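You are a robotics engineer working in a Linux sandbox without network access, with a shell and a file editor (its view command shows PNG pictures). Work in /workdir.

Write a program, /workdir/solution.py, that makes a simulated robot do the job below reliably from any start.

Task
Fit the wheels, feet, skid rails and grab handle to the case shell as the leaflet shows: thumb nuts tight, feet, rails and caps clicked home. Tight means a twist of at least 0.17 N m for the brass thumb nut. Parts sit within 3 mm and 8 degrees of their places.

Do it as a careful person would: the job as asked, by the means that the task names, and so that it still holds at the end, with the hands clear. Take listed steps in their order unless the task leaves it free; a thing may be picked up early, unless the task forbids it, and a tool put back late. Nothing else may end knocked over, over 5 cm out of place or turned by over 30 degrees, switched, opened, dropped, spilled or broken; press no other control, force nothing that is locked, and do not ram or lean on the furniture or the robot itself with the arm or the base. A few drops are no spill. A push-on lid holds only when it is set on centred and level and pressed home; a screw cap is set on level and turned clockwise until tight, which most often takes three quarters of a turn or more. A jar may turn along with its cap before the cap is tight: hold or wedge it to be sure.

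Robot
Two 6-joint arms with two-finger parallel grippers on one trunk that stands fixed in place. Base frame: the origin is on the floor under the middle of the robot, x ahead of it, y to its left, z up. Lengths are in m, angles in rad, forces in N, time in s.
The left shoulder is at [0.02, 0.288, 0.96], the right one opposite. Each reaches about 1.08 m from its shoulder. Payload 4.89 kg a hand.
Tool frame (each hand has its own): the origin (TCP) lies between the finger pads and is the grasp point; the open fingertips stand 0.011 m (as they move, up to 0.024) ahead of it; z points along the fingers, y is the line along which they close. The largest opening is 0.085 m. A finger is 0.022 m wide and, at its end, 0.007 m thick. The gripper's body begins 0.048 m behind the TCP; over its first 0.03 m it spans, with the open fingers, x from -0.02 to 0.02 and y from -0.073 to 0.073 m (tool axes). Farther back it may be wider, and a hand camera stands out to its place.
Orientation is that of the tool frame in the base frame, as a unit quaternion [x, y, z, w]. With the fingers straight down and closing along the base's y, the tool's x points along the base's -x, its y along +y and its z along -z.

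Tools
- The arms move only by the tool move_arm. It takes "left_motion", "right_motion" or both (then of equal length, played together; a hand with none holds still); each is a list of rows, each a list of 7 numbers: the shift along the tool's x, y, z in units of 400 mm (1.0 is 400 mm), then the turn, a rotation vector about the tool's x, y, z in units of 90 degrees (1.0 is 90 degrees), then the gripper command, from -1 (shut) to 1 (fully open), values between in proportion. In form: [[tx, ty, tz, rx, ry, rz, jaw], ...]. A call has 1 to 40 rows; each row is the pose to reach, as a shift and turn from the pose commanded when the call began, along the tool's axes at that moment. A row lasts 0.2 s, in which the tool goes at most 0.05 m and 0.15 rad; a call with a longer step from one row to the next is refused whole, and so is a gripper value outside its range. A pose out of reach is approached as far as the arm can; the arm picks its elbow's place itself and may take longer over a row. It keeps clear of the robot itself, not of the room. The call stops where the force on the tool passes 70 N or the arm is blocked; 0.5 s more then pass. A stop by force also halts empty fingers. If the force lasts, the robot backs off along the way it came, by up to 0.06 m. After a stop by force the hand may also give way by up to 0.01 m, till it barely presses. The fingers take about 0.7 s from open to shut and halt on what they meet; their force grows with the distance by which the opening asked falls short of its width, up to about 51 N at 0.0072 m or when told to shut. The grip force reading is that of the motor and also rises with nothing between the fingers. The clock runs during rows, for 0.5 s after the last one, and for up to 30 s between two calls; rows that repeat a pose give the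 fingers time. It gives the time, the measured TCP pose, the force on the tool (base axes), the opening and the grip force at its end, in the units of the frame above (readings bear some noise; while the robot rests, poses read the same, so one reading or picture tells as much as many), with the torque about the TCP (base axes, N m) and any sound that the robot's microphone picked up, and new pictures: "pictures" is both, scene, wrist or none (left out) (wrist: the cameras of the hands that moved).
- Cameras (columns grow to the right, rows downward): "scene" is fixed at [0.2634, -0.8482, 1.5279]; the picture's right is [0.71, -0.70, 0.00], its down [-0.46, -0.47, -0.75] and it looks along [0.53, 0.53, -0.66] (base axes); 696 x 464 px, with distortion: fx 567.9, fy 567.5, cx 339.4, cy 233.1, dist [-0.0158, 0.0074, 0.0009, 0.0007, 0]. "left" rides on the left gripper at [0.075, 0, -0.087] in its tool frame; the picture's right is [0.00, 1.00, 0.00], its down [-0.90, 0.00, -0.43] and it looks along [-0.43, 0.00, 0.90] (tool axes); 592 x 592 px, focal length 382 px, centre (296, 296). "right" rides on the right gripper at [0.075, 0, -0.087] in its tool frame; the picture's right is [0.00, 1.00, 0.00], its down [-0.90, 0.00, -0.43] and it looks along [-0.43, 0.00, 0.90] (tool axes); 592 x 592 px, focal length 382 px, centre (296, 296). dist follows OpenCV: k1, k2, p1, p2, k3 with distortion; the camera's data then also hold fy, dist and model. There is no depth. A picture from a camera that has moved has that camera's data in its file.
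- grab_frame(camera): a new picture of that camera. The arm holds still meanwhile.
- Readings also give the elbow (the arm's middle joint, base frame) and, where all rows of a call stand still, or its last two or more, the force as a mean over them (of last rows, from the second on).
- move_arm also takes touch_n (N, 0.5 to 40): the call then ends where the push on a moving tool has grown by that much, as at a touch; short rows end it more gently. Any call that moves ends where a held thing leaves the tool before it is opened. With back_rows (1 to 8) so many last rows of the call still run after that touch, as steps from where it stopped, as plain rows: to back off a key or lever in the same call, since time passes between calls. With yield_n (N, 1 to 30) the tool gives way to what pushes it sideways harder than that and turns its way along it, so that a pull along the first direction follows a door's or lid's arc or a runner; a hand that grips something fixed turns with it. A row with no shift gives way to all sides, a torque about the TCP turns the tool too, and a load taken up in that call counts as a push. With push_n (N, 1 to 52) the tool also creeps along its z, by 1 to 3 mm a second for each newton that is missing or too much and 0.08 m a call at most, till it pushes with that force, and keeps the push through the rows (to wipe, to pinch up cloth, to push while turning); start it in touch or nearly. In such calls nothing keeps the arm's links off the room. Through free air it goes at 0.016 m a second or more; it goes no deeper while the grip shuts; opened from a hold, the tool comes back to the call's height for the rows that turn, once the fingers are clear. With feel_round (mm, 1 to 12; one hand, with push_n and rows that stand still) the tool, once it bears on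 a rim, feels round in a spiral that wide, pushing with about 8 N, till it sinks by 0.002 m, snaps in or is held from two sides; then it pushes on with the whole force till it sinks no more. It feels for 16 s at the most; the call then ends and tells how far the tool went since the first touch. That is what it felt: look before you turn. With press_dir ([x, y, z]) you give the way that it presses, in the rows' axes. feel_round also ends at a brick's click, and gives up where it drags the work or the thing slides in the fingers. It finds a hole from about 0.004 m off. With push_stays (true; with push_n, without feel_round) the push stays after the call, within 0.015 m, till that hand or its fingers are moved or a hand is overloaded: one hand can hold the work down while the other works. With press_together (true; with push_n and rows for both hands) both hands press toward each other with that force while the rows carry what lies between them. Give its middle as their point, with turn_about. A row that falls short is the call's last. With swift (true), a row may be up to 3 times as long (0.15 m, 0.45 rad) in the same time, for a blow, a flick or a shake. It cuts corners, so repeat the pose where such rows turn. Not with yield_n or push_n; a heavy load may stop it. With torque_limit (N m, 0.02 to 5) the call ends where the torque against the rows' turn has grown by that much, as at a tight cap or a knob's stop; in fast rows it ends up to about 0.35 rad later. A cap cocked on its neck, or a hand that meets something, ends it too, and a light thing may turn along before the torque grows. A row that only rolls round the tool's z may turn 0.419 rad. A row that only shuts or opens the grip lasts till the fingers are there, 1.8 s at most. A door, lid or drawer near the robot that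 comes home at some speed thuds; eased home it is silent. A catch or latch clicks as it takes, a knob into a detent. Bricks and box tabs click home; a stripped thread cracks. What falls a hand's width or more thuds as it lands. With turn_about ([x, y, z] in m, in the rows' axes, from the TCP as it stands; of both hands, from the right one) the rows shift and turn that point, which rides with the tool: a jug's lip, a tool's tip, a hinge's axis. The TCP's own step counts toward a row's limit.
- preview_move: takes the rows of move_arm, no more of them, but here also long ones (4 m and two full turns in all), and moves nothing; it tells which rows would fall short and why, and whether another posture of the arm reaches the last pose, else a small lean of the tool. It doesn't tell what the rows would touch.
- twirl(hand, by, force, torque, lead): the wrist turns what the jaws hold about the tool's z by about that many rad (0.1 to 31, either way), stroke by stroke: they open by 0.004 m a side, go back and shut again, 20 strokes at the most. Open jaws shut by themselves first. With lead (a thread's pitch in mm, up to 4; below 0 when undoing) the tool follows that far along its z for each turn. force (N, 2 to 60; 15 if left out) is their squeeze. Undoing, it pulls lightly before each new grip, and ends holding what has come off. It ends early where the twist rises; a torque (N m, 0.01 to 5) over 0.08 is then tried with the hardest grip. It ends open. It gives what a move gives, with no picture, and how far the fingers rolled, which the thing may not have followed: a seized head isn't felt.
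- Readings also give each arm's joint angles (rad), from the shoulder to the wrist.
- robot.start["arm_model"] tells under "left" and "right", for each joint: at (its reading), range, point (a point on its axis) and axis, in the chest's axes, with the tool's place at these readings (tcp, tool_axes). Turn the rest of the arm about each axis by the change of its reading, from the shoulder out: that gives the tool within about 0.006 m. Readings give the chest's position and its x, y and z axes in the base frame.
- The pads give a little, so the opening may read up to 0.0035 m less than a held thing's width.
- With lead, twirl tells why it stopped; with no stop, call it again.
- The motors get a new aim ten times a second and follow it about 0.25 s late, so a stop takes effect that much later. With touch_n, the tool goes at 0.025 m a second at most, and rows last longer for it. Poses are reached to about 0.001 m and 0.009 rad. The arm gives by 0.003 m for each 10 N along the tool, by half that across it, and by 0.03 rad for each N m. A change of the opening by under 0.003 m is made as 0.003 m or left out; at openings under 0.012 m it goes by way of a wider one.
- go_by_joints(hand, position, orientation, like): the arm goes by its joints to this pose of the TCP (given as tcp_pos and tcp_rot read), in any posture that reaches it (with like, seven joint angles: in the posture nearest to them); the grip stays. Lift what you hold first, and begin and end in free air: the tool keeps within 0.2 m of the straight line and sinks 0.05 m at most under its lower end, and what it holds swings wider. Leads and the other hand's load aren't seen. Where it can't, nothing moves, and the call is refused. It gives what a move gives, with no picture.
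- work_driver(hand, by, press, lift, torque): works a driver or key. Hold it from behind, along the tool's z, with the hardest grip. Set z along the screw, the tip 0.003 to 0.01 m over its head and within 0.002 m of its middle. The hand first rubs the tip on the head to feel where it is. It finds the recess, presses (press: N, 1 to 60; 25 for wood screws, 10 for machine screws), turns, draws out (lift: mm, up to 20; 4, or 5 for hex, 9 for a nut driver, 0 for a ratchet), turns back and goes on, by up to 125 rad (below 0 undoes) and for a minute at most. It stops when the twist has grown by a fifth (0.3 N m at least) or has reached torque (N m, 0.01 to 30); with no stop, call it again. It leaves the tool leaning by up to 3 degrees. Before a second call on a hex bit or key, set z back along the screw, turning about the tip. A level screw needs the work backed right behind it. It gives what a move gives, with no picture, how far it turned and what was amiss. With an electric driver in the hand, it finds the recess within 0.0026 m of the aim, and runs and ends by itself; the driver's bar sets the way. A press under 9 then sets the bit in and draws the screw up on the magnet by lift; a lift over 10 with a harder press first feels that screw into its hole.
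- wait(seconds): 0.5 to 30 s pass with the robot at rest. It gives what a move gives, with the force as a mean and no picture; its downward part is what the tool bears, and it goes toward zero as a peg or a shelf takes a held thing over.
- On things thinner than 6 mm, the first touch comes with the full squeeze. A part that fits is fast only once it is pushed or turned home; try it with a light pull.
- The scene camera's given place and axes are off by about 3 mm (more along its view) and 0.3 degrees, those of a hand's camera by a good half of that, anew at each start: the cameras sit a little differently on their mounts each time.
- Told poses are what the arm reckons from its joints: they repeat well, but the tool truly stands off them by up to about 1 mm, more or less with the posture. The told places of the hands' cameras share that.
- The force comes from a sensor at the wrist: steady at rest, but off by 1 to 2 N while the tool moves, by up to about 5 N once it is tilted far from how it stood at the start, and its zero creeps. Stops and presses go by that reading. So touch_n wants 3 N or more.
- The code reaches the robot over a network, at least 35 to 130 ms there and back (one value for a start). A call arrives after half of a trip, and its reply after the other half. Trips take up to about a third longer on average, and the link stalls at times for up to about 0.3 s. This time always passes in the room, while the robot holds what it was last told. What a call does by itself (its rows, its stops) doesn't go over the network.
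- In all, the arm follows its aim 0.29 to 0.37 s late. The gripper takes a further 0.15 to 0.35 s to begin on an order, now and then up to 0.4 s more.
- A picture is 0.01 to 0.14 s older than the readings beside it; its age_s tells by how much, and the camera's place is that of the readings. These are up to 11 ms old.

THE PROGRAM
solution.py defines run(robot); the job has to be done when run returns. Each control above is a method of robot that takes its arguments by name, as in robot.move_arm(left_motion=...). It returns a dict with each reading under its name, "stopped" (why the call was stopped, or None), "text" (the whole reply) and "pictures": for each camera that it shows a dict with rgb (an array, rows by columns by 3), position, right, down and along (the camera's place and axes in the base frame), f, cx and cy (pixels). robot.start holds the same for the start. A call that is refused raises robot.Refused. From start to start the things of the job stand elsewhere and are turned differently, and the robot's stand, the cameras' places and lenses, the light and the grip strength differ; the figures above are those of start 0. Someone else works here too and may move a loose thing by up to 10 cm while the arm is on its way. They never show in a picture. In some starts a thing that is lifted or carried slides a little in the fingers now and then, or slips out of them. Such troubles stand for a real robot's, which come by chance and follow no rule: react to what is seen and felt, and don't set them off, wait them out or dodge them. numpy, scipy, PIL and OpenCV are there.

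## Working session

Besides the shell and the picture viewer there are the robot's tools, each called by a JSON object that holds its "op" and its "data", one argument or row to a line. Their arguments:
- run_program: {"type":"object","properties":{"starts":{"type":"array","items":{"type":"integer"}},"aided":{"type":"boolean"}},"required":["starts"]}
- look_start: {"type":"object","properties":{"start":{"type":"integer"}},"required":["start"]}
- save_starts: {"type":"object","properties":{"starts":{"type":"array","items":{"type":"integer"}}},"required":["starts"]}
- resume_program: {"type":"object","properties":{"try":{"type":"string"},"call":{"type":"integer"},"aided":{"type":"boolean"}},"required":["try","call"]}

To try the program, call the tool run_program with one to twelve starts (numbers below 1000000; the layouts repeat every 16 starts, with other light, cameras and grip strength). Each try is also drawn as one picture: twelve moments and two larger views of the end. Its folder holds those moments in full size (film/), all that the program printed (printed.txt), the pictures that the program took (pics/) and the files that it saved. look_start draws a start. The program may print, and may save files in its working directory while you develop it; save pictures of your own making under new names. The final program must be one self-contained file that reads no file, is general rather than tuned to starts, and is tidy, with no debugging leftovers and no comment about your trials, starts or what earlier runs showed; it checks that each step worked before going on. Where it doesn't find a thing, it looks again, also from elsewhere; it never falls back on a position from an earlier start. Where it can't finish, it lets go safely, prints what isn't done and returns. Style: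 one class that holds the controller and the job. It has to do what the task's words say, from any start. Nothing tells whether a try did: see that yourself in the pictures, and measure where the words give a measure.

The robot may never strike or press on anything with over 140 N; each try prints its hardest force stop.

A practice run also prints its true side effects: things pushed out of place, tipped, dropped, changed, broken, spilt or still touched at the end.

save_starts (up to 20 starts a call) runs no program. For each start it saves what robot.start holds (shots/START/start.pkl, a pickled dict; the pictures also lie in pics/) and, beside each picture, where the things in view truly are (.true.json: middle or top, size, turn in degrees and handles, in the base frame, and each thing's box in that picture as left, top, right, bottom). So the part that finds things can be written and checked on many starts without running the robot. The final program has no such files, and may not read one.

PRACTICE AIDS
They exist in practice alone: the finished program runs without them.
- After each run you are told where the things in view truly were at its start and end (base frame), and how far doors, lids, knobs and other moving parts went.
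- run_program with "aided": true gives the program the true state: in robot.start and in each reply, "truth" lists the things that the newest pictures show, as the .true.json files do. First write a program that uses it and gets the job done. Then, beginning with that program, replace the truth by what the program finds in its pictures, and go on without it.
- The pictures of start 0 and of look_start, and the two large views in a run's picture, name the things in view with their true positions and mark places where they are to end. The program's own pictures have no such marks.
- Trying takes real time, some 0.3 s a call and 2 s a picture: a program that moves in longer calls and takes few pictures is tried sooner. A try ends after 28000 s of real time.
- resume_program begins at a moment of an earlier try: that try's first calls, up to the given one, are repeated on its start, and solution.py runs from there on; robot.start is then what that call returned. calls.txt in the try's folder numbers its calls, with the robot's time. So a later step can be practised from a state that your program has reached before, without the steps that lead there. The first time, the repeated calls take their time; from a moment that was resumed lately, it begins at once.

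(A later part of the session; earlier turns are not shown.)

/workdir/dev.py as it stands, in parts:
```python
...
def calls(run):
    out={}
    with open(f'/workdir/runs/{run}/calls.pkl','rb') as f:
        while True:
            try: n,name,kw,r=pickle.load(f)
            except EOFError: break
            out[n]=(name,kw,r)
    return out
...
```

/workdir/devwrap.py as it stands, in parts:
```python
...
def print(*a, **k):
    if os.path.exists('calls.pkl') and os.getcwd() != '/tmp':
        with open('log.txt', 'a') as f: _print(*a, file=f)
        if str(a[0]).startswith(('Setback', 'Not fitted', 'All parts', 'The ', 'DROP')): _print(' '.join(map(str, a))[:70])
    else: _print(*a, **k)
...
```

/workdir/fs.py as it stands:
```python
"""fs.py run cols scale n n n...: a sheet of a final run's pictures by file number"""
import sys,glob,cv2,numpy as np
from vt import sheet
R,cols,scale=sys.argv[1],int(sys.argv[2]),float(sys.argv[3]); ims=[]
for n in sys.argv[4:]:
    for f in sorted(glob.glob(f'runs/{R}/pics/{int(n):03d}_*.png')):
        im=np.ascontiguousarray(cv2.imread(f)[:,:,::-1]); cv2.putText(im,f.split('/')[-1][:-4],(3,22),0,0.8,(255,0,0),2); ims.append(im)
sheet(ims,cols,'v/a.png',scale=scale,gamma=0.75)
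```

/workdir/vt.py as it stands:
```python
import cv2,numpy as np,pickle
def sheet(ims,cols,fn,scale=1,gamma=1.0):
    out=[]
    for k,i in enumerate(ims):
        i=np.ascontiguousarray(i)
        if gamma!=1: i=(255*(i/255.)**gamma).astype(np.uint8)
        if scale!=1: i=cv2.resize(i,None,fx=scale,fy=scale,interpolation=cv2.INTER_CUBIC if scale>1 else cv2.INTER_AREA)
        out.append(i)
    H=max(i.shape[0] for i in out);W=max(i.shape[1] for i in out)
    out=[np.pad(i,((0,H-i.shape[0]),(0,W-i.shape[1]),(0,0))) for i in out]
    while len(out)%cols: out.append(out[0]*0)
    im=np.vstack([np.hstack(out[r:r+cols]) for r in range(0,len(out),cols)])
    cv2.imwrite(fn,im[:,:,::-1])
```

```bash
cd /workdir; cat src/f_job.py
```

```text
# ---------------------------------------------------------------- the controller and the job

PATIENCE = 20
ON_TABLE = np.array([1, 1, 0, 0, 0, 0.5])
PARKED = {'left': upright_tool((0.45, 0.55, 1.05)), 'right': upright_tool((0.45, -0.55, 1.05))}
LOOKOUTS = {'right': [(0.69, -0.08, -45, 0), (0.76, -0.08, 40, 10), (0.69, -0.33, 45, 0), (0.8, -0.33, -35, 12),
                      (0.69, -0.6, -45, 0), (0.78, -0.6, 35, 10)],
            'left': [(0.69, 0.16, -45, 0), (0.78, 0.1, 40, 12), (0.69, 0.42, 45, 0), (0.79, 0.38, -35, 12)]}


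class CaseFitter:
    class Setback(Exception):
        """A step didn't go as planned."""

    def __init__(self, robot):
        self.robot = robot
        self.tool, self.opening, self.jaw = {}, {}, dict.fromkeys(HANDS, 1.0)
        self.mount_error = dict.fromkeys(HANDS, np.eye(4))
        self.gain, self.calibrated, self.in_doubt = {}, False, True
        self.surveys = self.wall = self.shyness = 0
        self.shell = self.held = self.table = self.leaflet = self.berth = None
        self.loose, self.racks, self.fitted, self.clicks, self.used_spots, self.vain_looks = [], [], [], [], [], {}
        self.note(robot.start)

    # ------------------------------------------------------------ moving

    def note(self, reply):
        """Takes in a reply. Where a click was heard, it keeps the places of the fingertips on the shell."""
        self.reply = reply
        clicked = any(text.startswith('heard') and ('snap' in text or 'click' in text)
                      for text in reply['text'].splitlines())
        for hand in HANDS:
            self.tool[hand] = frame(reply[hand + '_tcp_pos'], Rotation.from_quat(reply[hand + '_tcp_rot']).as_matrix())
            self.opening[hand] = reply[hand + '_opening']
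            if clicked and self.shell:
                self.clicks.append(apply(inverse(self.shell.pose) @ self.tool[hand], EZ * fingertip(0)))
        return reply

    def play(self, hand, rows, **options):
        """Plays rows of one hand's motion. Gives the reason if it is stopped on the way."""
        reason = self.note(self.robot.move_arm(**{hand + '_motion': np.array(rows).tolist()}, **options))['stopped']
        if 'left the tool' in (reason or '') or self.held and not self.holds():
            raise self.Setback(f'a part slipped from the {hand} hand')
        return reason

    def follow(self, hand, poses, pictures='none', **options):
        """Moves the tool through poses. Gives the reason if it is stopped on the way."""
        poses = list(poses)
        while poses:
            back, previous, rows = inverse(self.tool[hand]), self.tool[hand], []
            while poses and len(rows) < 40 and np.linalg.norm(turn_vector((back @ previous)[:3, :3])) < 1.5:
                previous, *further = line(previous, poses[0])
                if not further:
                    poses.pop(0)
                step = back @ previous
                rows.append([*step[:3, 3] / 0.4, *turn_vector(step[:3, :3]) / (math.pi / 2), self.jaw[hand]])
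            reason = self.play(hand, rows, pictures='none' if poses else pictures, **options)
            if reason:
                return reason
        return None

    def move(self, hand, poses, **options):
        """Moves through free air."""
        reason = self.follow(hand, poses, **options)
        if reason:
            raise self.Setback(f'the {hand} hand was stopped: {reason}')

    def set_opening(self, hand, opening):
        """Sets the opening that the next rows ask for."""
        self.jaw[hand] = min(2 * opening / FULL_OPENING - 1, 1.0)

    def open_to(self, hand, opening):
        self.set_opening(hand, opening)
        self.follow(hand, [self.tool[hand]])

    def rise(self, hand, height):
        self.move(hand, [within_reach(hand, pose)
                         for pose in line(self.tool[hand], shifted(self.tool[hand], EZ * height), 12 * MM)])

    def route(self, hand, goal):
        """A way up, across and down to a tool pose, as low as the things on the table allow."""
        heights = np.maximum(grown(self.heights(), 8), TABLE + 60 * MM) + 14 * MM
        heights[:, :self.wall] = 2
        asked = (self.jaw[hand] + 1) / 2 * FULL_OPENING
        points = np.vstack([*hand_points(self.opening[hand]), *hand_points(asked)])[::3]
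        if self.held:
            points = np.vstack([points, apply(self.held.hold, self.held.sort.body.points[::5])])
        for height in max(self.tool[hand][2, 3], goal[2, 3]) + np.arange(15) * 0.02:
            up, down = ([within_reach(hand, pose) for pose in line(end, shifted(end, EZ * (height - end[2, 3])), 0.03)]
                        for end in (self.tool[hand], goal))
            first, last = arm_posture(hand, np.array([up[-1], down[-1]]))[0]
            count = 3 * math.ceil(max(np.linalg.norm(up[-1][:3, 3] - down[-1][:3, 3]) / 0.04,
                                      np.abs(last - first).max() / 0.11, 0.5))
            across = [tool_pose(hand, joints) for joints in np.linspace(first, last, count + 1)]
            where = placed_points(hand, np.array(across), points)
            if (where[..., 2] > heights[cells(where)]).all():
                return up + [up[-1]] + across[3::3] + down[::-1] + [goal]
        raise self.Setback(f'no free way for the {hand} hand')

    def way_to(self, hand, goal):
        """Sends the other hand aside and gives this hand's route."""
        other = HANDS[hand == 'left']
        if np.linalg.norm(self.tool[other][:3, 3] - PARKED[other][:3, 3]) > 0.02:
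            self.move(other, self.route(other, PARKED[other]))
        return self.route(hand, goal)

    def look(self, hand, poses=()):
        """Moves through the poses, comes to rest and gives the hand camera's view."""
        poses = list(poses) or [self.tool[hand]]
        self.move(hand, poses + poses[-1:] * 2, pictures='wrist')
        picture = self.reply['pictures'][hand]
        view = Record(hand=hand, pose=camera_pose(picture) @ self.mount_error[hand], f=picture['f'],
                      centre=np.array([picture['cx'], picture['cy']]) - 0.5, rgb=picture['rgb'],
                      image=GAMMA[picture['rgb']], tool=self.tool[hand],
                      gripper=gripper_body(max(round(self.opening[hand] / MM), 0)))
        if self.gain:
            self.label(view)
        return view

    def look_at(self, hand, point, near, distance, sight=-EZ):
        """Looks at a point as nearly along a line of sight as the arm can, in a posture like that of a tool pose, and
        from farther off only if it has to."""
        angles = lattice((-180, -45), (165, 45), 15) * DEGREE
        attitudes = np.array([upright_tool((0, 0, 0), yaw, lean) for yaw, lean in angles])
        slants = np.arccos(np.minimum(sight @ attitudes[:, :3, :3] @ CLEAR_SIGHT, 1))
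        maps = self.room(self.heights() + 10 * MM)
        for further in np.arange(5) * 0.07:
            options = shifted(attitudes, point - attitudes[:, :3, :3] @ ((distance + further) * CLEAR_SIGHT + CAMERA))
            change = np.abs(arm_posture(hand, options)[0] - arm_posture(hand, near)[0]).sum(1)
            costs = np.where(reachable(hand, options), 2 * slants + 0.3 * change, np.inf)
            costs += crowding(hand, options, hand_points(FULL_OPENING), maps)
            if np.isfinite(costs.min()):
                return self.look(hand, self.way_to(hand, options[costs.argmin()]))
        raise self.Setback('no place to look from')

    # ------------------------------------------------------------ what is where

    def things(self):
        """Every known thing that isn't held, the fitted ones at their seats."""
        assembly = [self.shell, *self.fitted] if self.shell else []
        for part in assembly[1:]:
            part.pose = self.shell.pose @ part.seat
        return [thing for thing in [*assembly, *self.racks, *self.loose] if thing is not self.held]

    def heights(self, without=()):
        """The map of how high things stand."""
        if self.shell is None:
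            return np.full(MAP_SHAPE, TABLE + 0.15, np.float32)
        heights = TABLE + self.leaflet
        for thing in self.things():
            if not any(thing is other for other in without):
                stamp(heights, thing.sort.body, thing.pose)
        return heights

    def room(self, heights):
        """The map of heights with the wall beside the table, widened by each margin."""
        heights = np.where(np.arange(MAP_SHAPE[1]) < self.wall + 10, np.float32(2), heights)
        return [grown(heights, reach) for reach, _ in MARGINS]

    def screens(self, thing):
        """The bodies that may hide a thing."""
        screens = [(other.sort.body, other.pose, 0.4 * MM) for other in self.things() if other is not thing]
        if self.held and self.held is not thing:
            screens.append((self.held.sort.body, self.tool[self.held.hand] @ self.held.hold, MM))
        return screens

    def label(self, view):
        view.labels = colour_labels(view.rgb, self.gain[view.hand])
        view.labels[grown(silhouette(view, view.gripper, view.tool), 4) > 0] = UNSEEN

    def balance(self, views):
        """Takes each camera's colour cast from the table."""
        for hand in HANDS:
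            colours = np.vstack([from_above(view, view.rgb[:340], TABLE)[150:330:3, 150:720:3].reshape(-1, 3)
                                 for view in views if view.hand == hand]).astype(float)
            plain = colours[(colours.min(1) > 60) & (colours.min(1) > 0.6 * colours.max(1))]
            self.gain[hand] = (TABLE_COLOUR / np.median(plain, axis=0)).astype(np.float32)
        for view in views:
            self.label(view)

    def map_room(self, views):
        """Finds the table's top, the heights of the leaflet on it, and how far the arm may swing past its right end."""
        every = range(BLUE, WOOD + 1)
        self.table = largest_patch(grown((colour_share(views, (BLUE, TEAL), every, TABLE) > 0.6).astype(np.uint8), -2))
        paper = largest_patch((colour_share(views, (WHITE, GREY), every, TABLE) > 0.6) & (grown(self.table, -6) > 0))
        self.wall = max(int(self.table.any(0).argmax() - 0.12 / CELL), 1)
        behind = np.maximum.accumulate(paper, axis=0)
        self.leaflet = grown(np.minimum(np.cumsum(behind, axis=0) * 2.5 * CELL, 0.3).astype(np.float32), 2)

    def measure(self, views, thing, *searches, enough=1, **options):
        """Fits a thing in the views that show most of it, with one search after the other, each a doubt and a spread
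        in pixels. Gives its pose and how well it matches."""
        body, screens = thing.sort.body, self.screens(thing)
        shown = [len(visible_edges(view, body, thing.pose, screens)) for view in views]
        views = [views[k] for k in np.argsort(shown)[::-1][:3] if shown[k] >= max(8, 0.3 * max(shown))]
        best, best_match = thing.pose, 0
        for doubt, spread in searches if views else ():
            pose, edges = fit_pose(views, body, thing.pose, doubt, screens, spread=spread, **options)
            match = (edges + colour_match(views, thing.sort, pose, screens)) / 2
            if match > best_match + 0.025:
                best, best_match = pose, match
                self.last_fit = (views, body, pose, screens, edges, 2 * match - edges)  # DEV
            if match > enough:
                break
        return best, best_match

    def guesses(self, views, sort, resting, area, rise=0):
        """Things of one sort that the views may show resting in one way, each fitted and rated."""
        for guess in likely_poses(views, sort, resting, area):
            middle = apply(guess, sort.body.middle)
            same_both_ways = sort is not SHELL and abs(resting[2, 2]) > 0.999
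            for angle in range(0, 180, 45) if sort is WHEEL else (0,) if same_both_ways else (0, 180):
                thing = Record(sort=sort, pose=turned(guess, EZ * angle * DEGREE, middle))
                spread = 3 + (70 + 30 * rise) * sort.body.radius
                thing.pose, thing.match = self.measure(views, thing, ((10, 10, rise, 0, 0, 5), spread),
                                                       ((10, 10, rise, 0, 0, 10), spread + 10), enough=0.75)
                yield thing

    def find(self, views, sorts, area):
        """The missing things of some sorts that the views show within an area, resting as they came."""
        candidates = []
        for sort in sorted(sorts, key=lambda sort: -sort.body.radius):
            own_views = self.unexplained(views, sort) if self.shell else views
            for thing in list(self.guesses(own_views, sort, sort.comes, area)):
                candidates.append(thing)
                if thing.match > 0.7:
                    area = area & ~grown(footprint(sort.body, thing.pose), 2)
        found, taken = [], np.zeros(MAP_SHAPE, np.uint8)
        for thing in sorted(candidates, key=lambda candidate: -candidate.match):
            own = footprint(thing.sort.body, thing.pose)
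            wanted = self.missing(thing.sort) > sum(other.sort is thing.sort for other in found)
            if thing.match > 0.5 and wanted and taken[own > 0].mean() < 0.25:
                found.append(thing)
                taken |= own
        self.candidates = candidates  # DEV
        return found

    def missing(self, sort):
        return sort.count - sum(part.sort is sort for part in self.loose + self.fitted)

    def still_there(self, views, thing):
        pose, thing.match = self.measure(views, thing, (3 * ON_TABLE, 6))
        if thing.match > 0.58:
            thing.pose = pose
        return thing.match > 0.58

    def find_shell(self, views):
        """Finds the shell; later on, wherever it may have been moved to with what is fitted to it."""
        if self.shell is None:
            shells = self.find(views, [SHELL], self.table)
            if not shells:
                raise self.Setback('the shell is not to be seen')
            self.shell, = shells
            return
        shell, last, fits = self.shell, self.shell.pose, []
        for start in [last, *likely_poses(views, SHELL, SHELL.comes, self.table)]:
            shell.pose = start @ HALF_TURN[int(start[:3, 0] @ last[:3, 0] < 0)]
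            for search in (10 * ON_TABLE, 16), (2 * ON_TABLE, 5):
                shell.pose, match = self.measure(views, shell, search)
            fits.append((shell.pose, match))
        self.dev('shell fits', [(round(m, 2), ((p - last)[:2, 3] * 1000).round(1)) for p, m in fits])  # DEV
        shell.pose, shell.match = max(fits, key=lambda fit: fit[1])
        if shell.match < 0.6:
            shell.pose = last
            raise self.Setback('the shell is not to be seen')

    def unexplained(self, views, sort, margin=25):
        """The views without the known things that share a part's colours, and without the room beyond a margin of so
        many cells round the table."""
        area, rest_of_views = grown(self.table & (self.leaflet == 0), margin), []
        for view in views:
            shown = in_picture(view, area) | silhouette(view, SHELL.body, self.shell.pose)
            labels = np.where(shown | (view.labels == BLUE), view.labels, UNSEEN).astype(np.uint8)
            for thing in self.things():
                if {*sort.colours} & {*thing.sort.colours}:
                    explained = np.isin(labels, [*thing.sort.colours, *{*sort.colours} & {*thing.sort.trim}])
                    labels[(grown(silhouette(view, thing.sort.body, thing.pose), 2) > 0) & explained] = UNSEEN
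            rest_of_views.append(Record(**{**vars(view), 'labels': labels}))
        return rest_of_views

    def strays(self, views, sort):
        """The middles of patches in a part's colour that no known thing explains, the largest first."""
        views = self.unexplained(views, sort, -2)
        ground = np.minimum(self.heights([*self.loose, *self.fitted]), TABLE + SHELL_TOP * MM)
        patches = []
        for height in TABLE + np.array([8, 22, 48, 66, 88]) * MM:
            share = colour_share(views, sort.colours, (BLUE, WOOD, TEAL), height)
            zone = self.table & (self.leaflet == 0) & (height > ground) & (height < ground + 55 * MM)
            _, _, sizes, middles = cv2.connectedComponentsWithStats(grown((share > 0.55) & zone, -1))
            patches += [(size[-1], np.r_[middle[::-1] * CELL + MAP_CORNER, height])
                        for size, middle in zip(sizes[1:], middles[1:])]
        points = []
        self.patches = []  # DEV
        for _, point in sorted(patches, key=lambda patch: -patch[0]):
            if all(np.linalg.norm((point - other)[:2]) > max(sort.body.radius, 25 * MM) for other in points):
                points.append(point)
                self.patches.append((_, point))  # DEV
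        return points

    def identify(self, sort, point, expected=()):
        """Looks at a place from several sides. Gives the part of this sort that lies there in any way, or None."""
        hand = nearest_hand(point)
        self.set_opening(hand, FULL_OPENING)
        views = [self.look_at(hand, point, self.tool[hand], 0.17 + 1.3 * sort.body.radius, sight) for sight in SIGHTS]
        return self.recognise(self.unexplained(views, sort), sort, point, expected)

    def refined(self, views, sort, pose):
        """Things fitted from a rough pose: in any attitude and, if that is nearly a way of resting, in that way."""
        free = Record(sort=sort, pose=pose, bonus=-0.05)
        free.pose, free.match = self.measure(views, free, ((2, 2, 2, 3, 3, 3), 5), ((5, 5, 5, 10, 10, 10), 12),
                                             ((8, 8, 10, 20, 20, 20), 25))
        ups = [symmetry[:3, :3] @ resting[2, :3] for resting in sort.rests for symmetry in sort.spins]
        up = free.pose[:3, :3] @ max(ups, key=lambda way: way @ free.pose[2, :3])
        if up[2] < math.cos(10 * DEGREE):
            return [free]
        level = Record(sort=sort, pose=turned(free.pose, swing(up, EZ), middle_of(free)), bonus=0)
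        above = apply(level.pose, sort.body.vertices)[:, 2].min() - TABLE
        on_table = -6 * MM < above < 2.5 * MM
        level.pose[2, 3] -= above * on_table
        level.pose, level.match = self.measure(views, level, ((2, 2, 0 if on_table else 2, 0, 0, 1), 4))
        return [free, level]

    @staticmethod
    def rated(views, thing, bounds):
        """Rates a guess by its match, less for edges that it leaves unexplained and for lying above or within the
        ground, which is given by its upper and lower bounds."""
        sort = thing.sort
        points = apply(thing.pose, np.vstack([sort.body.points, sort.body.vertices]))
        afloat, sunk = ((points[:, 2] - heights[cells(points)]).min() / MM for heights in bounds)
        thing.rating = (thing.match + thing.bonus - 0.03 * np.clip(max(afloat, -sunk) - 1.2, 0, 4)
                        + 0.02 * same_way_up(sort, sort.comes, thing.pose)
                        - 0.3 * (stray_edges(views, sort.body, thing.pose) if thing.match > 0.4 else 1))
        return thing

    def recognise(self, views, sort, point, expected=()):
        """The part of a sort that the views show near a point: in one of the expected poses, at rest in another way or
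        leaning on something. None if there is none."""
        area = np.zeros(MAP_SHAPE, np.uint8)
        area[cells(point)] = 1
        area = grown(area, round((25 * MM + sort.body.radius / 2) / CELL))
        ground = self.heights()
        levels = np.unique(np.round(np.percentile(ground[area > 0] - TABLE, (15, 50, 85), method='lower'), 2))
        at_rest = [thing for resting in sort.rests for level in levels
                   for thing in self.guesses(views, sort, shifted(resting, EZ * level), area, 4)]
        poses = [thing.pose for thing in sorted(at_rest, key=lambda thing: -thing.match)[:6]]
        poses += [*expected, *tumbled_poses(views, sort, point)]
        bounds, guesses = (grown(ground, 1), grown(ground, -2)), []
        for angle in (90, 45, 0):
            guesses += [self.rated(views, thing, bounds) for pose in poses for thing in self.refined(views, sort, pose)]
            first = max(guesses, key=lambda thing: thing.rating).pose
            poses = [turned(first, axis * degrees * DEGREE, apply(first, sort.body.middle))
                     for axis in first[:3, :2].T for degrees in range(0, 360, angle or 360)]
        self.last_guesses = guesses  # DEV
        best, *rivals = sorted(guesses, key=lambda thing: -thing.rating)
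        for rival in rivals:
            if rival.rating > best.rating - 0.1 and not same_way_up(sort, rival.pose, best.pose):
                screens = self.screens(rival)
                holds, gains = (thing.rating + 0.25 * telling_edges(views, sort.body, thing.pose, other.pose, screens)
                                for thing, other in ((best, rival), (rival, best)))
                self.dev('  duel', best.pose[2, :3].round(1), (holds - best.rating) * 4, rival.pose[2, :3].round(1), (gains - rival.rating) * 4)  # DEV
                best = rival if gains > holds else best
        self.dev('identify', sort.name, point, f'=> {best.match:.2f}/{best.rating:.2f}', best.pose[2, :3].round(2), '|', *[f'{t.match:.2f}/{t.rating:.2f}{t.pose[2, :3].round(1)}' for t in sorted(guesses, key=lambda t: -t.rating) if not same_way_up(sort, t.pose, best.pose)][:2])  # DEV
        self.last_fit = (views, sort.body, best.pose, self.screens(best), best.match, best.rating); self.dev_fit('identified', best, best.pose, 0)  # DEV
        return best if best.match > 0.63 else None

    def search(self, views):
        """Finds missing parts wherever and however they lie. Places that were looked at in vain come last."""
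        for sort in sorted(STEPS, key=lambda sort: -sort.body.radius):
            vain = self.vain_looks.setdefault(sort.name, [])
            before, allowed = len(vain), self.missing(sort) + 2
            while self.missing(sort) and len(vain) < before + allowed:
                points = [point for point in self.strays(views, sort)
                          if stretch(nearest_hand(point), point) < 1.15 and not count_near(point, vain[before:])]
                if not points:
                    break
                point = min(points, key=lambda point: count_near(point, vain))
                part = self.identify(sort, point)
                known = [middle_of(other) for other in self.things() if other.sort is sort]
                if part and all(np.linalg.norm(middle_of(part) - middle) > 12 * MM for middle in known):
                    self.loose.append(part)
                else:
                    vain.append(point)

    def calibrate(self, views):
        """Finds how each camera sits on its mount, so that all views agree on where the things are."""
        things = [self.shell, *self.loose]
        told = [view.pose for view in views]
        doubt = np.r_[np.tile(np.repeat([2 * MM, 0.2 * DEGREE], 3), 2),
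                      np.tile(np.repeat([0.25 * MM, 0.04 * DEGREE], 3), len(views)), np.ones(3 * len(things))]
        errors, first_thing = np.zeros(len(doubt)), 12 + 6 * len(views)
        for spread in (5, 4, 3, 2, 1.5, 1.5):
            normal, pull = np.diag(doubt ** -2.0), -errors / doubt ** 2
            for v, view in enumerate(views):
                camera = twist_map(view.pose[:3, :3], view.pose[:3, 3])
                for t, thing in enumerate(things):
                    index = visible_edges(view, thing.sort.body, thing.pose, self.screens(thing))
                    rows, offsets, _ = edge_equations(view, thing.sort.body, thing.pose, index, spread)
                    own = twist_map(np.eye(3), thing.pose[:3, 3])[:, [0, 1, 5]]
                    rows = rows @ np.c_[-camera, -camera, own] * (1 if thing is self.shell else 0.5)
                    where = np.r_[6 * HANDS.index(view.hand) + np.arange(6), 12 + 6 * v + np.arange(6),
                                  first_thing + 3 * t + np.arange(3)]
                    normal[np.ix_(where, where)] += rows.T @ rows
                    pull[where] += rows.T @ offsets * (1 if thing is self.shell else 0.5)
            normal[first_thing + 2::3, first_thing + 2::3] += np.eye(len(things)) * 400
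            step = np.linalg.solve(normal, pull)
            errors[:first_thing] += step[:first_thing]
            for thing, (x, y, yaw) in zip(things, step[first_thing:].reshape(-1, 3)):
                thing.pose = shifted(turned(thing.pose, EZ * yaw, thing.pose[:3, 3]), (x, y, 0))
            mounts = [frame(error[:3], turn(error[3:])) for error in errors[:first_thing].reshape(-1, 6)]
            self.mount_error = dict(zip(HANDS, mounts))
            for view, pose, own_error in zip(views, told, mounts[2:]):
                view.pose = pose @ self.mount_error[view.hand] @ own_error
        self.calibrated = True
        self.dev('mount', errors[:12] * 1000, 'per view', errors[12:first_thing].reshape(-1, 6).std(0) * 1000)  # DEV

    def survey(self):
        """Looks over the whole table, from slightly other places each time, and takes stock."""
        views, aside = [], 30 * MM * math.sin(2.4 * self.surveys)
        for hand, lookouts in LOOKOUTS.items():
            self.set_opening(hand, FULL_OPENING)
            for x, y, yaw, lean in lookouts:
                tool = upright_tool((x, y + aside, 1.05), yaw * DEGREE + 10 * aside, lean * DEGREE)
                views.append(self.look(hand, self.way_to(hand, tool)))
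        self.surveys += 1
        if not self.gain:
            self.balance(views)
        self.map_room(views)
        self.racks = find_racks(views, self.table & (self.leaflet == 0))
        self.find_shell(views)
        if not self.calibrated:
            self.loose = self.find(views, STEPS, grown(self.table & (self.leaflet == 0), -8))
            self.calibrate(views)
        self.loose = [part for part in self.loose if self.still_there(views, part)]
        self.dev('missing', [(sort.name, self.missing(sort)) for sort in STEPS if self.missing(sort)])  # DEV
        self.search(views)
        self.dev_things()  # DEV
```

```bash
cd /workdir; python fs.py 050_start116 2 1.0 728 729 744 745; cat runs/050_start116/pics/745_right.json
```

```text
{"position": [0.7443, -0.186, 0.8841], "right": [0.9605, 0.278, -0.0002], "down": [0.2513, -0.8679, 0.4285], "along": [0.1189, -0.4116, -0.9035], "f": 382.3, "cx": 296.0, "cy": 296.0, "age_s": 0.028}
```

View /workdir/v/a.png

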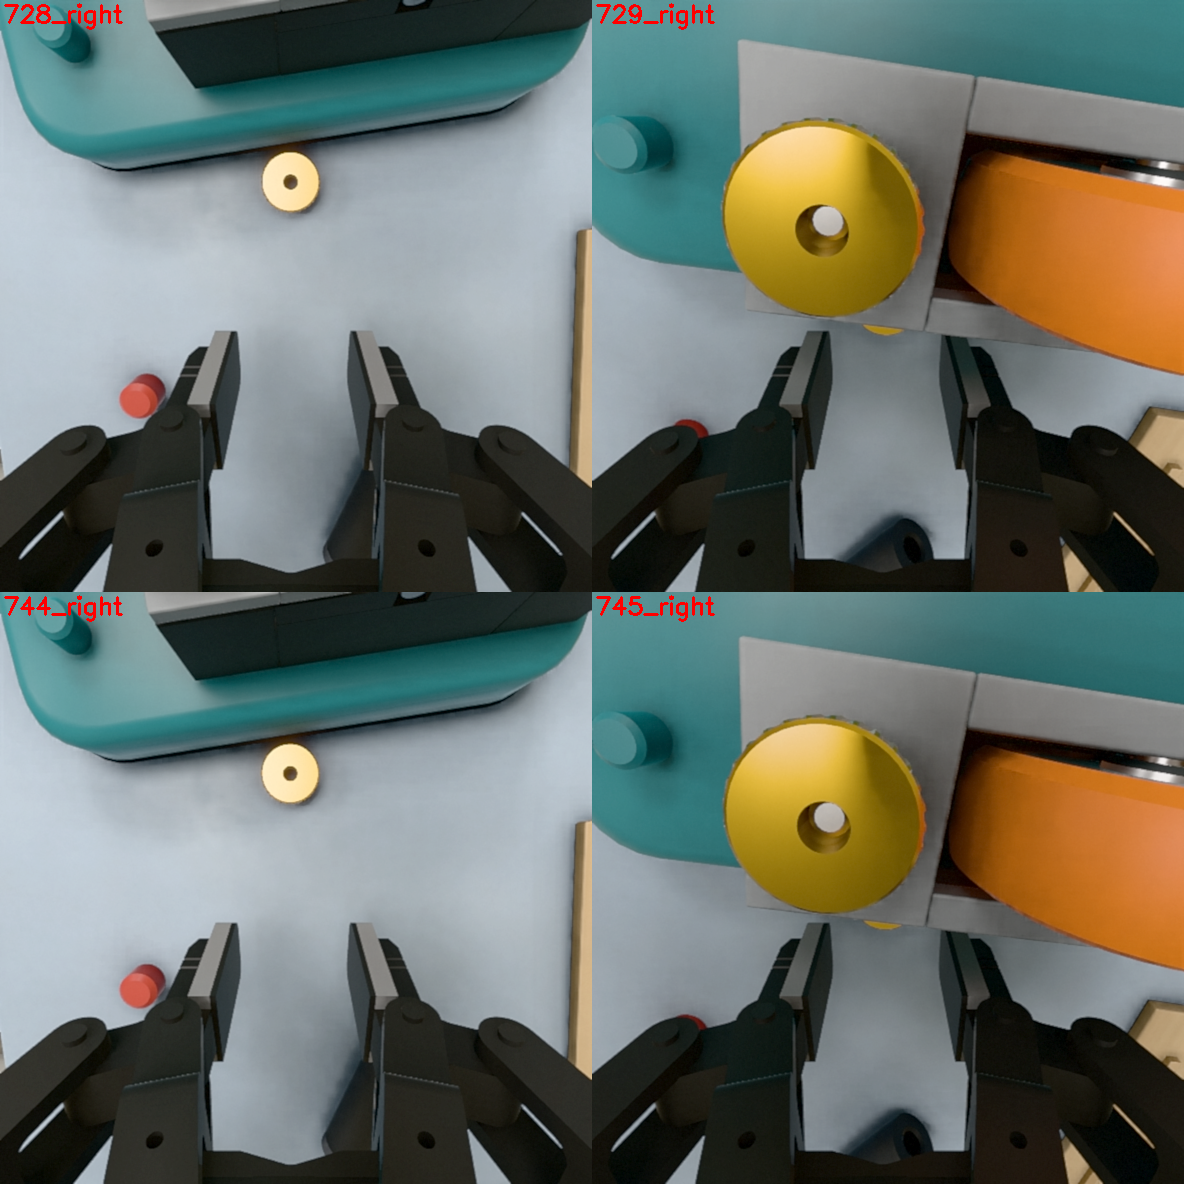

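```bash
cd /workdir; cat src/b_arm.py; grep -n "def shows_bare_table" -A22 src/d_see.py; grep -n "def visible_edges" -A28 src/d_see.py; grep -n "def colour_match" -A25 src/d_see.py
```

```text
# ---------------------------------------------------------------- the arms

ARM_BASE = np.array([0.06, -0.42, 0.96])
UPPER_ARM, FOREARM, SIDE_STEP, WRIST, HAND = 0.425, 0.392, 0.134, 0.1, 0.242
JOINT_LOW = np.array([-2.8, -1.5, 0.25, -1.0, 0.4, -2.9])
JOINT_HIGH = np.array([2.8, 1.85, 2.7, 3.0, 2.75, 2.9])
MIRROR = {'left': np.array([1.0, -1, 1]), 'right': np.ones(3)}
FULL_OPENING = 85 * MM
CAMERA = np.array([75, 0, -87]) * MM
DOWN = turn(EY * math.pi)


def arm_posture(hand, poses):
    """For tool poses, the joint angles (NaN out of reach) and the places of the wrist's three housings."""
    mirror = MIRROR[hand]
    axes = poses[..., :3, :3] * np.outer(mirror, mirror)
    ahead = axes[..., 2]
    outer = poses[..., :3, 3] * mirror - ARM_BASE - HAND * ahead
    with np.errstate(invalid='ignore'):
        pan = np.arctan2(outer[..., 1], outer[..., 0]) - np.arcsin(SIDE_STEP / np.hypot(outer[..., 0], outer[..., 1]))
        out = np.stack([np.cos(pan), np.sin(pan), 0 * pan], -1)
        side = np.cross(EZ, out)
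        link = unit(np.cross(ahead, side))
        inner = outer - WRIST * link
        far, high = (inner * out).sum(-1), inner[..., 2]
        elbow = np.arccos((far ** 2 + high ** 2 - UPPER_ARM ** 2 - FOREARM ** 2) / (2 * UPPER_ARM * FOREARM))
        lift = np.arctan2(far, high) - np.arctan2(FOREARM * np.sin(elbow), UPPER_ARM + FOREARM * np.cos(elbow))
        joints = np.stack([pan, lift, elbow, lift + elbow - np.arctan2(-link[..., 2], (link * out).sum(-1)),
                           np.arccos((ahead * side).sum(-1)),
                           np.arctan2((link * axes[..., 1]).sum(-1), -(link * axes[..., 0]).sum(-1))], -1)
    return joints, (np.stack([outer, inner, inner - SIDE_STEP * side], -2) + ARM_BASE) * mirror


def tool_pose(hand, joints):
    pan, lift, elbow, tilt, bend, roll = joints
    out, side = np.array([math.cos(pan), math.sin(pan), 0]), np.array([-math.sin(pan), math.cos(pan), 0])
    link = math.cos(lift + elbow - tilt) * out - math.sin(lift + elbow - tilt) * EZ
    ahead = math.cos(bend) * side + math.sin(bend) * np.cross(side, link)
    across = -math.cos(roll) * link - math.sin(roll) * np.cross(ahead, link)
    position = ARM_BASE + SIDE_STEP * side + WRIST * link + HAND * ahead
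    for length, angle in ((UPPER_ARM, lift), (FOREARM, lift + elbow)):
        position = position + length * (math.sin(angle) * out + math.cos(angle) * EZ)
    mirror = MIRROR[hand]
    return frame(position * mirror, np.c_[across, np.cross(ahead, across), ahead] * np.outer(mirror, mirror))


def reachable(hand, poses):
    joints = arm_posture(hand, poses)[0]
    return ((joints > JOINT_LOW) & (joints < JOINT_HIGH)).all(-1)


def within_reach(hand, pose):
    """The pose, drawn level toward the arm's base until the arm spans the distance."""
    inward = unit((ARM_BASE * MIRROR[hand] - pose[:3, 3]) * (1, 1, 0))
    options = shifted(np.tile(pose, (200, 1, 1)), np.arange(200)[:, None] * 2 * MM * inward)
    return options[np.argmax(arm_posture(hand, options)[0][:, 2] > JOINT_LOW[2] - 0.05)]


def fingertip(opening):
    """How far the fingertips stand ahead of the tool's origin."""
    return math.sqrt((57.1 * MM) ** 2 - (opening / 2 - 4.9 * MM) ** 2) - 32.9 * MM


@lru_cache(None)
def gripper_solids(millimetres):
    """The fingers at an opening, and the rest of the hand."""
    half, tip = millimetres / 2, fingertip(millimetres * MM) / MM
    knuckle = [(13, half + 2, tip - 38), (13, half + 14, tip - 38), (13, half + 30, tip - 44),
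               (18, half + 2, tip - 55), (13, half + 31, tip - 52), (19.5, 7, -80),
               (14, 61 + 0.08 * millimetres, -60 - 0.33 * millimetres)]
    fingers = [box(-11, 11, half, half + 7, tip - 37.5, tip), box(-7.5, 7.5, half + 5, half + 12, tip - 40, tip - 7)]
    camera = np.array([(x, y, z) for y in (-16, 16) for x, z in ((64, -91), (84, -80), (100, -108), (79, -119))])
    rest_of_hand = [np.vstack([rectangle(-20, 20, -21, 21, -48), box(-30, 30, -40, 40, -105, -78)]),
                    lathe([(38, -200), (38, -100)], sides=12), box(-56, -30, -16, 16, -126, -79), camera]
    return mirrored(fingers, EY), mirrored([np.vstack(mirrored([np.array(knuckle)], EX))], EY) + rest_of_hand


@lru_cache(None)
def gripper_body(millimetres):
    """What of the hand can stand in its camera's picture."""
    fingers, others = gripper_solids(millimetres)
    return solid_body(fingers + others[:3])


@lru_cache(None)
def gripper_points(millimetres):
    fingers, others = gripper_solids(millimetres)
    return skin(fingers, 5), skin(others, 10)
153:def shows_bare_table(view, body, pose):
154-    """Whether the view shows the table where a body should be."""
155-    if apply(inverse(view.pose) @ pose, body.vertices)[:, 2].min() < 0.1:
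156-        return False
157-    labels = view.labels[grown(silhouette(view, body, pose), -2) > 0]
158-    return len(labels) > 60 and np.mean(labels == BLUE) > 0.6
159-
160-
161-def colour_match(views, sort, pose, others=()):
162-    """How much more the thing's colours fill its outline than they show just outside it."""
163-    counts, level = np.zeros((2, 2)), apply(pose, sort.body.middle)[2]
164-    for view in views:
165-        shape, eye = silhouette(view, sort.body, pose), view.pose[:3, 3]
166-        for row, zone in zip(counts, (grown(shape, -1), grown(shape, 7) - grown(shape, 3))):
167-            pixels = np.argwhere(zone)
168-            stride = 1 + len(pixels) // 500
169-            pixels = pixels[::stride]
170-            labels = view.labels[tuple(pixels.T)]
171-            rays = np.c_[(pixels[:, ::-1] - view.centre) / view.f, np.ones(len(pixels))] @ view.pose[:3, :3].T
172-            points = eye + rays * (level - eye[2]) / np.minimum(rays[:, 2:], -0.05)
173-            keep = ~np.isin(labels, (UNSEEN, *sort.trim))
174-            for other in others:
175-                keep[keep] = ~hidden(points[keep], eye, *other)
53:def visible_edges(view, body, pose, others):
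54-    """The indices of the body's edge samples that the view shows."""
55-    eye = view.pose[:3, 3]
56-    sight = unit(apply(inverse(pose), eye) - body.points)
57-    a, b = (sight * body.face_a).sum(1), (sight * body.face_b).sum(1)
58-    index = np.flatnonzero((a * b < 0) | body.sharp & (np.minimum(a, b) > 0.12))
59-    points = apply(pose, body.points[index])
60-    where = project(view, points)
61-    keep = ((points - eye) @ view.pose[:3, 2] > 0.03) & (where > 8).all(1) & (where < len(view.rgb) - 9).all(1)
62-    for other, other_pose, margin in [(view.gripper, view.tool, MM), (body, pose, -0.15 * MM), *others]:
63-        keep[keep] = ~hidden(points[keep], eye, other, other_pose, margin)
64-    return index[keep]
65-
66-
67-def edge_offsets(view, body, pose, index, spread):
68-    """For edge samples: their places, how they move across their edge in the picture for a shift in space, and the
69-    offset and strength of the best edge that the picture shows near them."""
70-    points = apply(pose, body.points[index])
71-    where = project(view, points)
72-    slopes = np.stack([project(view, points + axis * 0.01 * MM) - where for axis in np.eye(3)], -1) / (0.01 * MM)
73-    along = unit(np.einsum('nij,nj->ni', slopes, body.tangents[index] @ pose[:3, :3].T) + 1e-9)
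74-    normals = along[:, ::-1] * (-1, 1)
75-    reach = math.ceil(1.5 * spread) + 2
76-    offsets = np.arange(-reach, reach + 0.1, 0.5)
77-    across = where[:, None] + normals[:, None] * offsets[:, None]
78-    colour = sum(pixels_at(view.image, across + k * along[:, None]) for k in (-1, 0, 1)) / 3
79-    strength = np.linalg.norm(colour[:, 4:] - colour[:, :-4], axis=2)
80-    low, peak, high, offsets = strength[:, :-2], strength[:, 1:-1], strength[:, 2:], offsets[3:-3]
81-    merit = np.where((peak >= low) & (peak > high), np.sqrt(peak), 0) * np.exp(-0.5 * (offsets / spread) ** 2)
161:def colour_match(views, sort, pose, others=()):
162-    """How much more the thing's colours fill its outline than they show just outside it."""
163-    counts, level = np.zeros((2, 2)), apply(pose, sort.body.middle)[2]
164-    for view in views:
165-        shape, eye = silhouette(view, sort.body, pose), view.pose[:3, 3]
166-        for row, zone in zip(counts, (grown(shape, -1), grown(shape, 7) - grown(shape, 3))):
167-            pixels = np.argwhere(zone)
168-            stride = 1 + len(pixels) // 500
169-            pixels = pixels[::stride]
170-            labels = view.labels[tuple(pixels.T)]
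171-            rays = np.c_[(pixels[:, ::-1] - view.centre) / view.f, np.ones(len(pixels))] @ view.pose[:3, :3].T
172-            points = eye + rays * (level - eye[2]) / np.minimum(rays[:, 2:], -0.05)
173-            keep = ~np.isin(labels, (UNSEEN, *sort.trim))
174-            for other in others:
175-                keep[keep] = ~hidden(points[keep], eye, *other)
176-            row += stride * np.isin(labels[keep], sort.colours).sum(), stride * keep.sum()
177-    inside, around = counts[:, 0] / np.maximum(counts[:, 1], 60)
178-    return inside - 0.7 * around
179-
180-
181-# ---------------------------------------------------------------- maps of the table
182-
183-CELL = 2 * MM
184-MAP_CORNER = np.array([0.36, -0.96])
185-MAP_SHAPE = (490, 900)
186-
```

```bash
cd /workdir; cat src/e_plan.py; cat runs/050_start119/printed.txt; cat runs/050_start112/printed.txt
```

```text
# ---------------------------------------------------------------- planning grasps

TAKE_GAP, RELEASE_GAP, LEAST_DROP, ELBOW_ROOM = 6 * MM, 3 * MM, 6 * MM, 45 * MM
THREAD_PITCH, TIGHT, FIRM_PUSH = 1 * MM, 0.26, 56
# Ways to press: the lean in degrees, the point of the fingertips' ends that bears in mm along x, and the price.
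PRESSES = ((0, 0, 0), (0, 4, 0.5), (0, -4, 0.5), (10, 10, 2), (20, 10, 3))
SEARCH = np.vstack([(0, 0), ring(0.9, 0, sides=6)[[0, 3, 1, 4, 2, 5], :2], ring(1.7, 0, sides=8)[:, :2]])
MARGINS = ((1, np.inf), (2, 0.3), (4, 0.1))
WRIST_BALL = np.vstack([ring(60 * math.cos(a), -60 * math.sin(a), sides=8) for a in (0, 0.6, 1.2)]) * MM
SIGHTS = unit(np.array([(0.7, 0, -1), (0, 0.6, -1), (0, -0.6, -1)]))
CLEAR_SIGHT = unit(np.array([-0.17, 0, 1]))


def upright_tool(position, yaw=0.0, lean=0.0):
    """Fingers down; a lean swings them away from the camera."""
    return frame(position, turn(EZ * yaw) @ DOWN @ turn(-EY * lean))


def hand_points(opening, shut_to=None):
    """Points of the fingers and of the rest of the hand; the fingertips as far ahead as at the narrower opening."""
    fingers, others = gripper_points(round(min(opening, FULL_OPENING) / MM))
    return fingers + EZ * (fingertip(shut_to or opening) - fingertip(opening)), others


def releasing_points(width):
    fingers, others = hand_points(width + 2 * RELEASE_GAP)
    return np.vstack([fingers, hand_points(width)[0]]), others


def effort(hand, poses, headroom=40 * MM, dip=1, skew=0.07):
    """How awkward each tool pose is for the arm: infinite where it is out of reach, its fingers close too far off
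    the level or its camera's side dips too far."""
    cost = np.full(poses.shape[:-2], np.inf)
    level = (np.abs(poses[..., 2, 1]) < skew) & (poses[..., 2, 2] < -0.45) & (poses[..., 2, 0] > -dip)
    poses = poses[level]
    joints = arm_posture(hand, poses)[0]
    strain = (2 * np.arccos(np.minimum(-poses[:, 2, 2], 1)) ** 2 + 0.5 * np.maximum(-poses[:, 2, 0], 0)
              + 3 * np.abs(poses[:, 2, 1]) + np.maximum(0.6 - joints[:, 2], 0) + 0.01 * joints[:, 5] ** 2)
    cost[level] = np.where(reachable(hand, poses) & reachable(hand, shifted(poses, EZ * headroom)), strain, np.inf)
    return cost


def placed_points(hand, poses, points):
    """Points that ride with the tool, and points on the wrist, for each tool pose."""
    wrist = arm_posture(hand, poses)[1][:, :, None] + WRIST_BALL
    return np.concatenate([points @ poses[:, :3, :3].transpose(0, 2, 1) + poses[:, None, :3, 3],
                           np.nan_to_num(wrist.reshape(len(poses), -1, 3))], axis=1)


def crowding(hand, poses, points, maps):
    """How near the hand comes to things at each tool pose: infinite where it would touch them."""
    fingers, others = points
    where = placed_points(hand, poses, np.vstack([fingers, others]))
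    where[:, :len(fingers), 2] -= 1 * MM
    where[:, len(fingers):, 2] -= 4 * MM
    index, cost = cells(where), np.zeros(len(poses))
    for heights, (_, price) in zip(maps, MARGINS):
        cost += np.where((heights[index] > where[..., 2]).any(1), price, 0)
    return cost


def best_hold(hand, pinch, ends, bound=np.inf):
    """The cheapest way to hold a thing that suits every end of a move. An end gives the poses that the thing may have
    there, the hand's points, the maps and the limits. Gives the cost and each end's pose of thing and tool."""
    first = ends[0].poses[None] @ pinch.holds[:, None]
    suited = pinch.costs + effort(hand, first, **ends[0].limits).min(1) < bound
    tools = [end.poses[None] @ pinch.holds[suited, None] for end in ends]
    efforts = [effort(hand, poses, **end.limits) for end, poses in zip(ends, tools)]
    least = pinch.costs[suited] + sum(costs.min(1) for costs in efforts)
    best = None
    for hold in np.argsort(least):
        if least[hold] >= bound:
            break
        total, picks = pinch.costs[suited][hold], []
        for end, options, costs in zip(ends, tools, efforts):
            usable = np.flatnonzero(total + costs[hold] < bound)
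            if not len(usable):
                total = np.inf
                break
            costs = costs[hold, usable] + crowding(hand, options[hold, usable], end.points, end.maps)
            total += costs.min()
            picks.append((end.poses[usable[costs.argmin()]], options[hold, usable[costs.argmin()]]))
        if total < bound:
            bound, best = total, picks
    return (bound, best) if best else (np.inf, None)


def level_axes(tool):
    """Level axes with y along the line on which the fingers close."""
    across = unit(tool[:3, 1] * (1, 1, 0))
    return np.c_[np.cross(across, EZ), across, EZ]


def stretch(hand, points):
    """How far points lie from an arm's base, seen from above."""
    return np.linalg.norm(points[..., :2] - (ARM_BASE * MIRROR[hand])[:2], axis=-1)


def nearest_hand(point):
    return min(HANDS, key=lambda hand: stretch(hand, point))


def middle_of(thing):
    return apply(thing.pose, thing.sort.body.middle)


def count_near(point, others):
    return sum(np.linalg.norm((point - other)[:2]) < 20 * MM for other in others)


def level_poses(places, yaws):
    poses = np.tile(np.eye(4), (*np.shape(yaws), 1, 1))
    poses[..., 0, 0] = poses[..., 1, 1] = np.cos(yaws)
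    poses[..., 1, 0], poses[..., 0, 1] = np.sin(yaws), -np.sin(yaws)
    poses[..., :2, 3], poses[..., 2, 3] = places, TABLE
    return poses


def heading(pose):
    return math.atan2(pose[1, 0], pose[0, 0])


def shell_gaps(poses, points):
    """For each pose of the shell, how far the nearest of some points lies outside its outline."""
    local = np.abs((points[:, :2] - poses[..., None, :2, 3]) @ poses[..., :2, :2])
    return np.linalg.norm(np.maximum(local - np.array([150, 82]) * MM, 0), axis=-1).min(-1) - 20 * MM


def seat_effort(hand, shells, sort, seat):
    """For each pose of the shell, how awkward it is for a hand to seat a part."""
    across = math.pi / 2 * (sort is not HANDLE)
    leans = [0] if sort in (NUT, CAP) else [-30, -15, 0, 15, 30]
    tools = np.array([upright_tool(seat[:3, 3] + EZ * 40 * MM, across + yaw, lean * DEGREE)
                      for yaw in (0, math.pi) for lean in leans])
    return effort(hand, shells[:, None] @ tools, 60 * MM).min(1)


def wrist_turn(hand, start, end):
    """How far the wrist rolls about the tool's z between two poses."""
    first, last = arm_posture(hand, np.array([start, end]))[0][:, 5]
    return (last - first) * MIRROR[hand][1]


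def nut_stroke(hand, stud, shell_heading):
    """The longest clockwise stroke on a stud that begins and ends with the fingers aside from the wheel: the tool's
    first pose and the angle."""
    aside = upright_tool((*stud, TABLE + 90.5 * MM + fingertip(NUT.grips[0].width)), shell_heading + math.pi / 2)
    roll = arm_posture(hand, aside)[0][5] * MIRROR[hand][1]
    first = roll % math.pi - math.pi
    begin, end = max(first - 0.55, JOINT_LOW[5] + 0.02), min(first + math.pi + 0.55, JOINT_HIGH[5] - 0.02)
    return aside @ spin(begin - roll), end - begin
Setback: a part slipped from the right hand
Setback: no foot is to be seen
Setback: no foot is to be seen
Setback: no foot is to be seen
Setback: no foot is to be seen
Setback: no foot is to be seen
Setback: no foot is to be seen
Setback: no foot is to be seen
Setback: no foot is to be seen
Setback: no foot is to be seen
Setback: no foot is to be seen
Setback: no foot is to be seen
Setback: no foot is to be seen
Setback: no foot is to be seen
Setback: no foot is to be seen
Setback: no foot is to be seen
Setback: no foot is to be seen
Setback: no foot is to be seen
Setback: no foot is to be seen
Not fitted: 1 x foot, 2 x rail, 1 x handle, 2 x cap
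Setback: the housing has moved
Setback: a part slipped from the right hand
Setback: a part slipped from the right hand
Setback: a part slipped from the right hand
Setback: a part slipped from the right hand
Setback: the fingers missed the keeper
Setback: the fingers missed the keeper
All parts are fitted.
```

```bash
cd /workdir; ls runs/050_start119/pics | grep png | tr '\n' ' ' | cut -c1-2600; echo; python - <<'E'
import re
L=open('runs/050_start119/calls.txt').read().splitlines()
print(len(L))
E
```

```text
000_left.png 000_right.png 000_scene.png 002_right.png 004_right.png 005_right.png 007_right.png 008_right.png 010_right.png 013_left.png 014_left.png 016_left.png 017_left.png 019_left.png 021_left.png 024_left.png 025_left.png 028_left.png 036_left.png 044_right.png 047_right.png 050_right.png 051_right.png 054_right.png 061_right.png 062_right.png 064_right.png 066_right.png 073_right.png 076_right.png 077_right.png 079_right.png 081_right.png 083_right.png 090_right.png 092_right.png 094_right.png 096_right.png 098_right.png 101_right.png 107_right.png 110_left.png 111_left.png 113_left.png 114_left.png 117_left.png 123_left.png 124_left.png 126_left.png 128_left.png 129_left.png 131_left.png 138_left.png 140_right.png 142_right.png 144_right.png 147_right.png 150_right.png 198_right.png 202_right.png 203_right.png 205_right.png 208_right.png 211_right.png 257_right.png 261_right.png 262_right.png 264_right.png 267_right.png 269_right.png 314_right.png 318_right.png 319_right.png 322_right.png 324_right.png 329_right.png 330_right.png 332_right.png 335_right.png 336_right.png 338_right.png 340_right.png 342_right.png 385_right.png 389_right.png 390_right.png 393_right.png 395_right.png 397_right.png 402_right.png 407_right.png 413_right.png 425_right.png 426_right.png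 428_right.png 429_right.png 434_right.png 435_right.png 436_right.png 440_right.png 441_right.png 443_right.png 447_right.png 448_right.png 449_right.png 450_right.png 451_right.png 452_right.png 454_left.png 455_left.png 457_left.png 458_left.png 459_left.png 461_left.png 462_left.png 465_right.png 467_right.png 468_right.png 469_right.png 471_right.png 472_right.png 473_right.png 474_right.png 475_right.png 477_left.png 478_left.png 479_left.png 480_left.png 481_left.png 483_left.png 484_left.png 488_right.png 490_right.png 491_right.png 492_right.png 494_right.png 495_right.png 497_right.png 498_right.png 499_right.png 500_right.png 502_right.png 503_right.png 505_left.png 506_left.png 507_left.png 508_left.png 509_left.png 511_left.png 512_left.png 515_right.png 517_right.png 519_right.png 520_right.png 521_right.png 522_right.png 523_right.png 524_right.png 525_right.png 527_left.png 528_left.png 529_left.png 530_left.png 531_left.png 533_left.png 534_left.png 538_right.png 540_right.png 541_right.png 542_right.png 543_right.png 544_right.png 545_right.png 546_right.png 547_right.png 549_left.png 551_left.png 552_left.png 553_left.png 554_left.png 557_left.png 558_left.png 561_right.png 563_right.png 564_right.png 565_right.png 566_right.png 567_right.png 568_right.png 569_right.pn

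795
```

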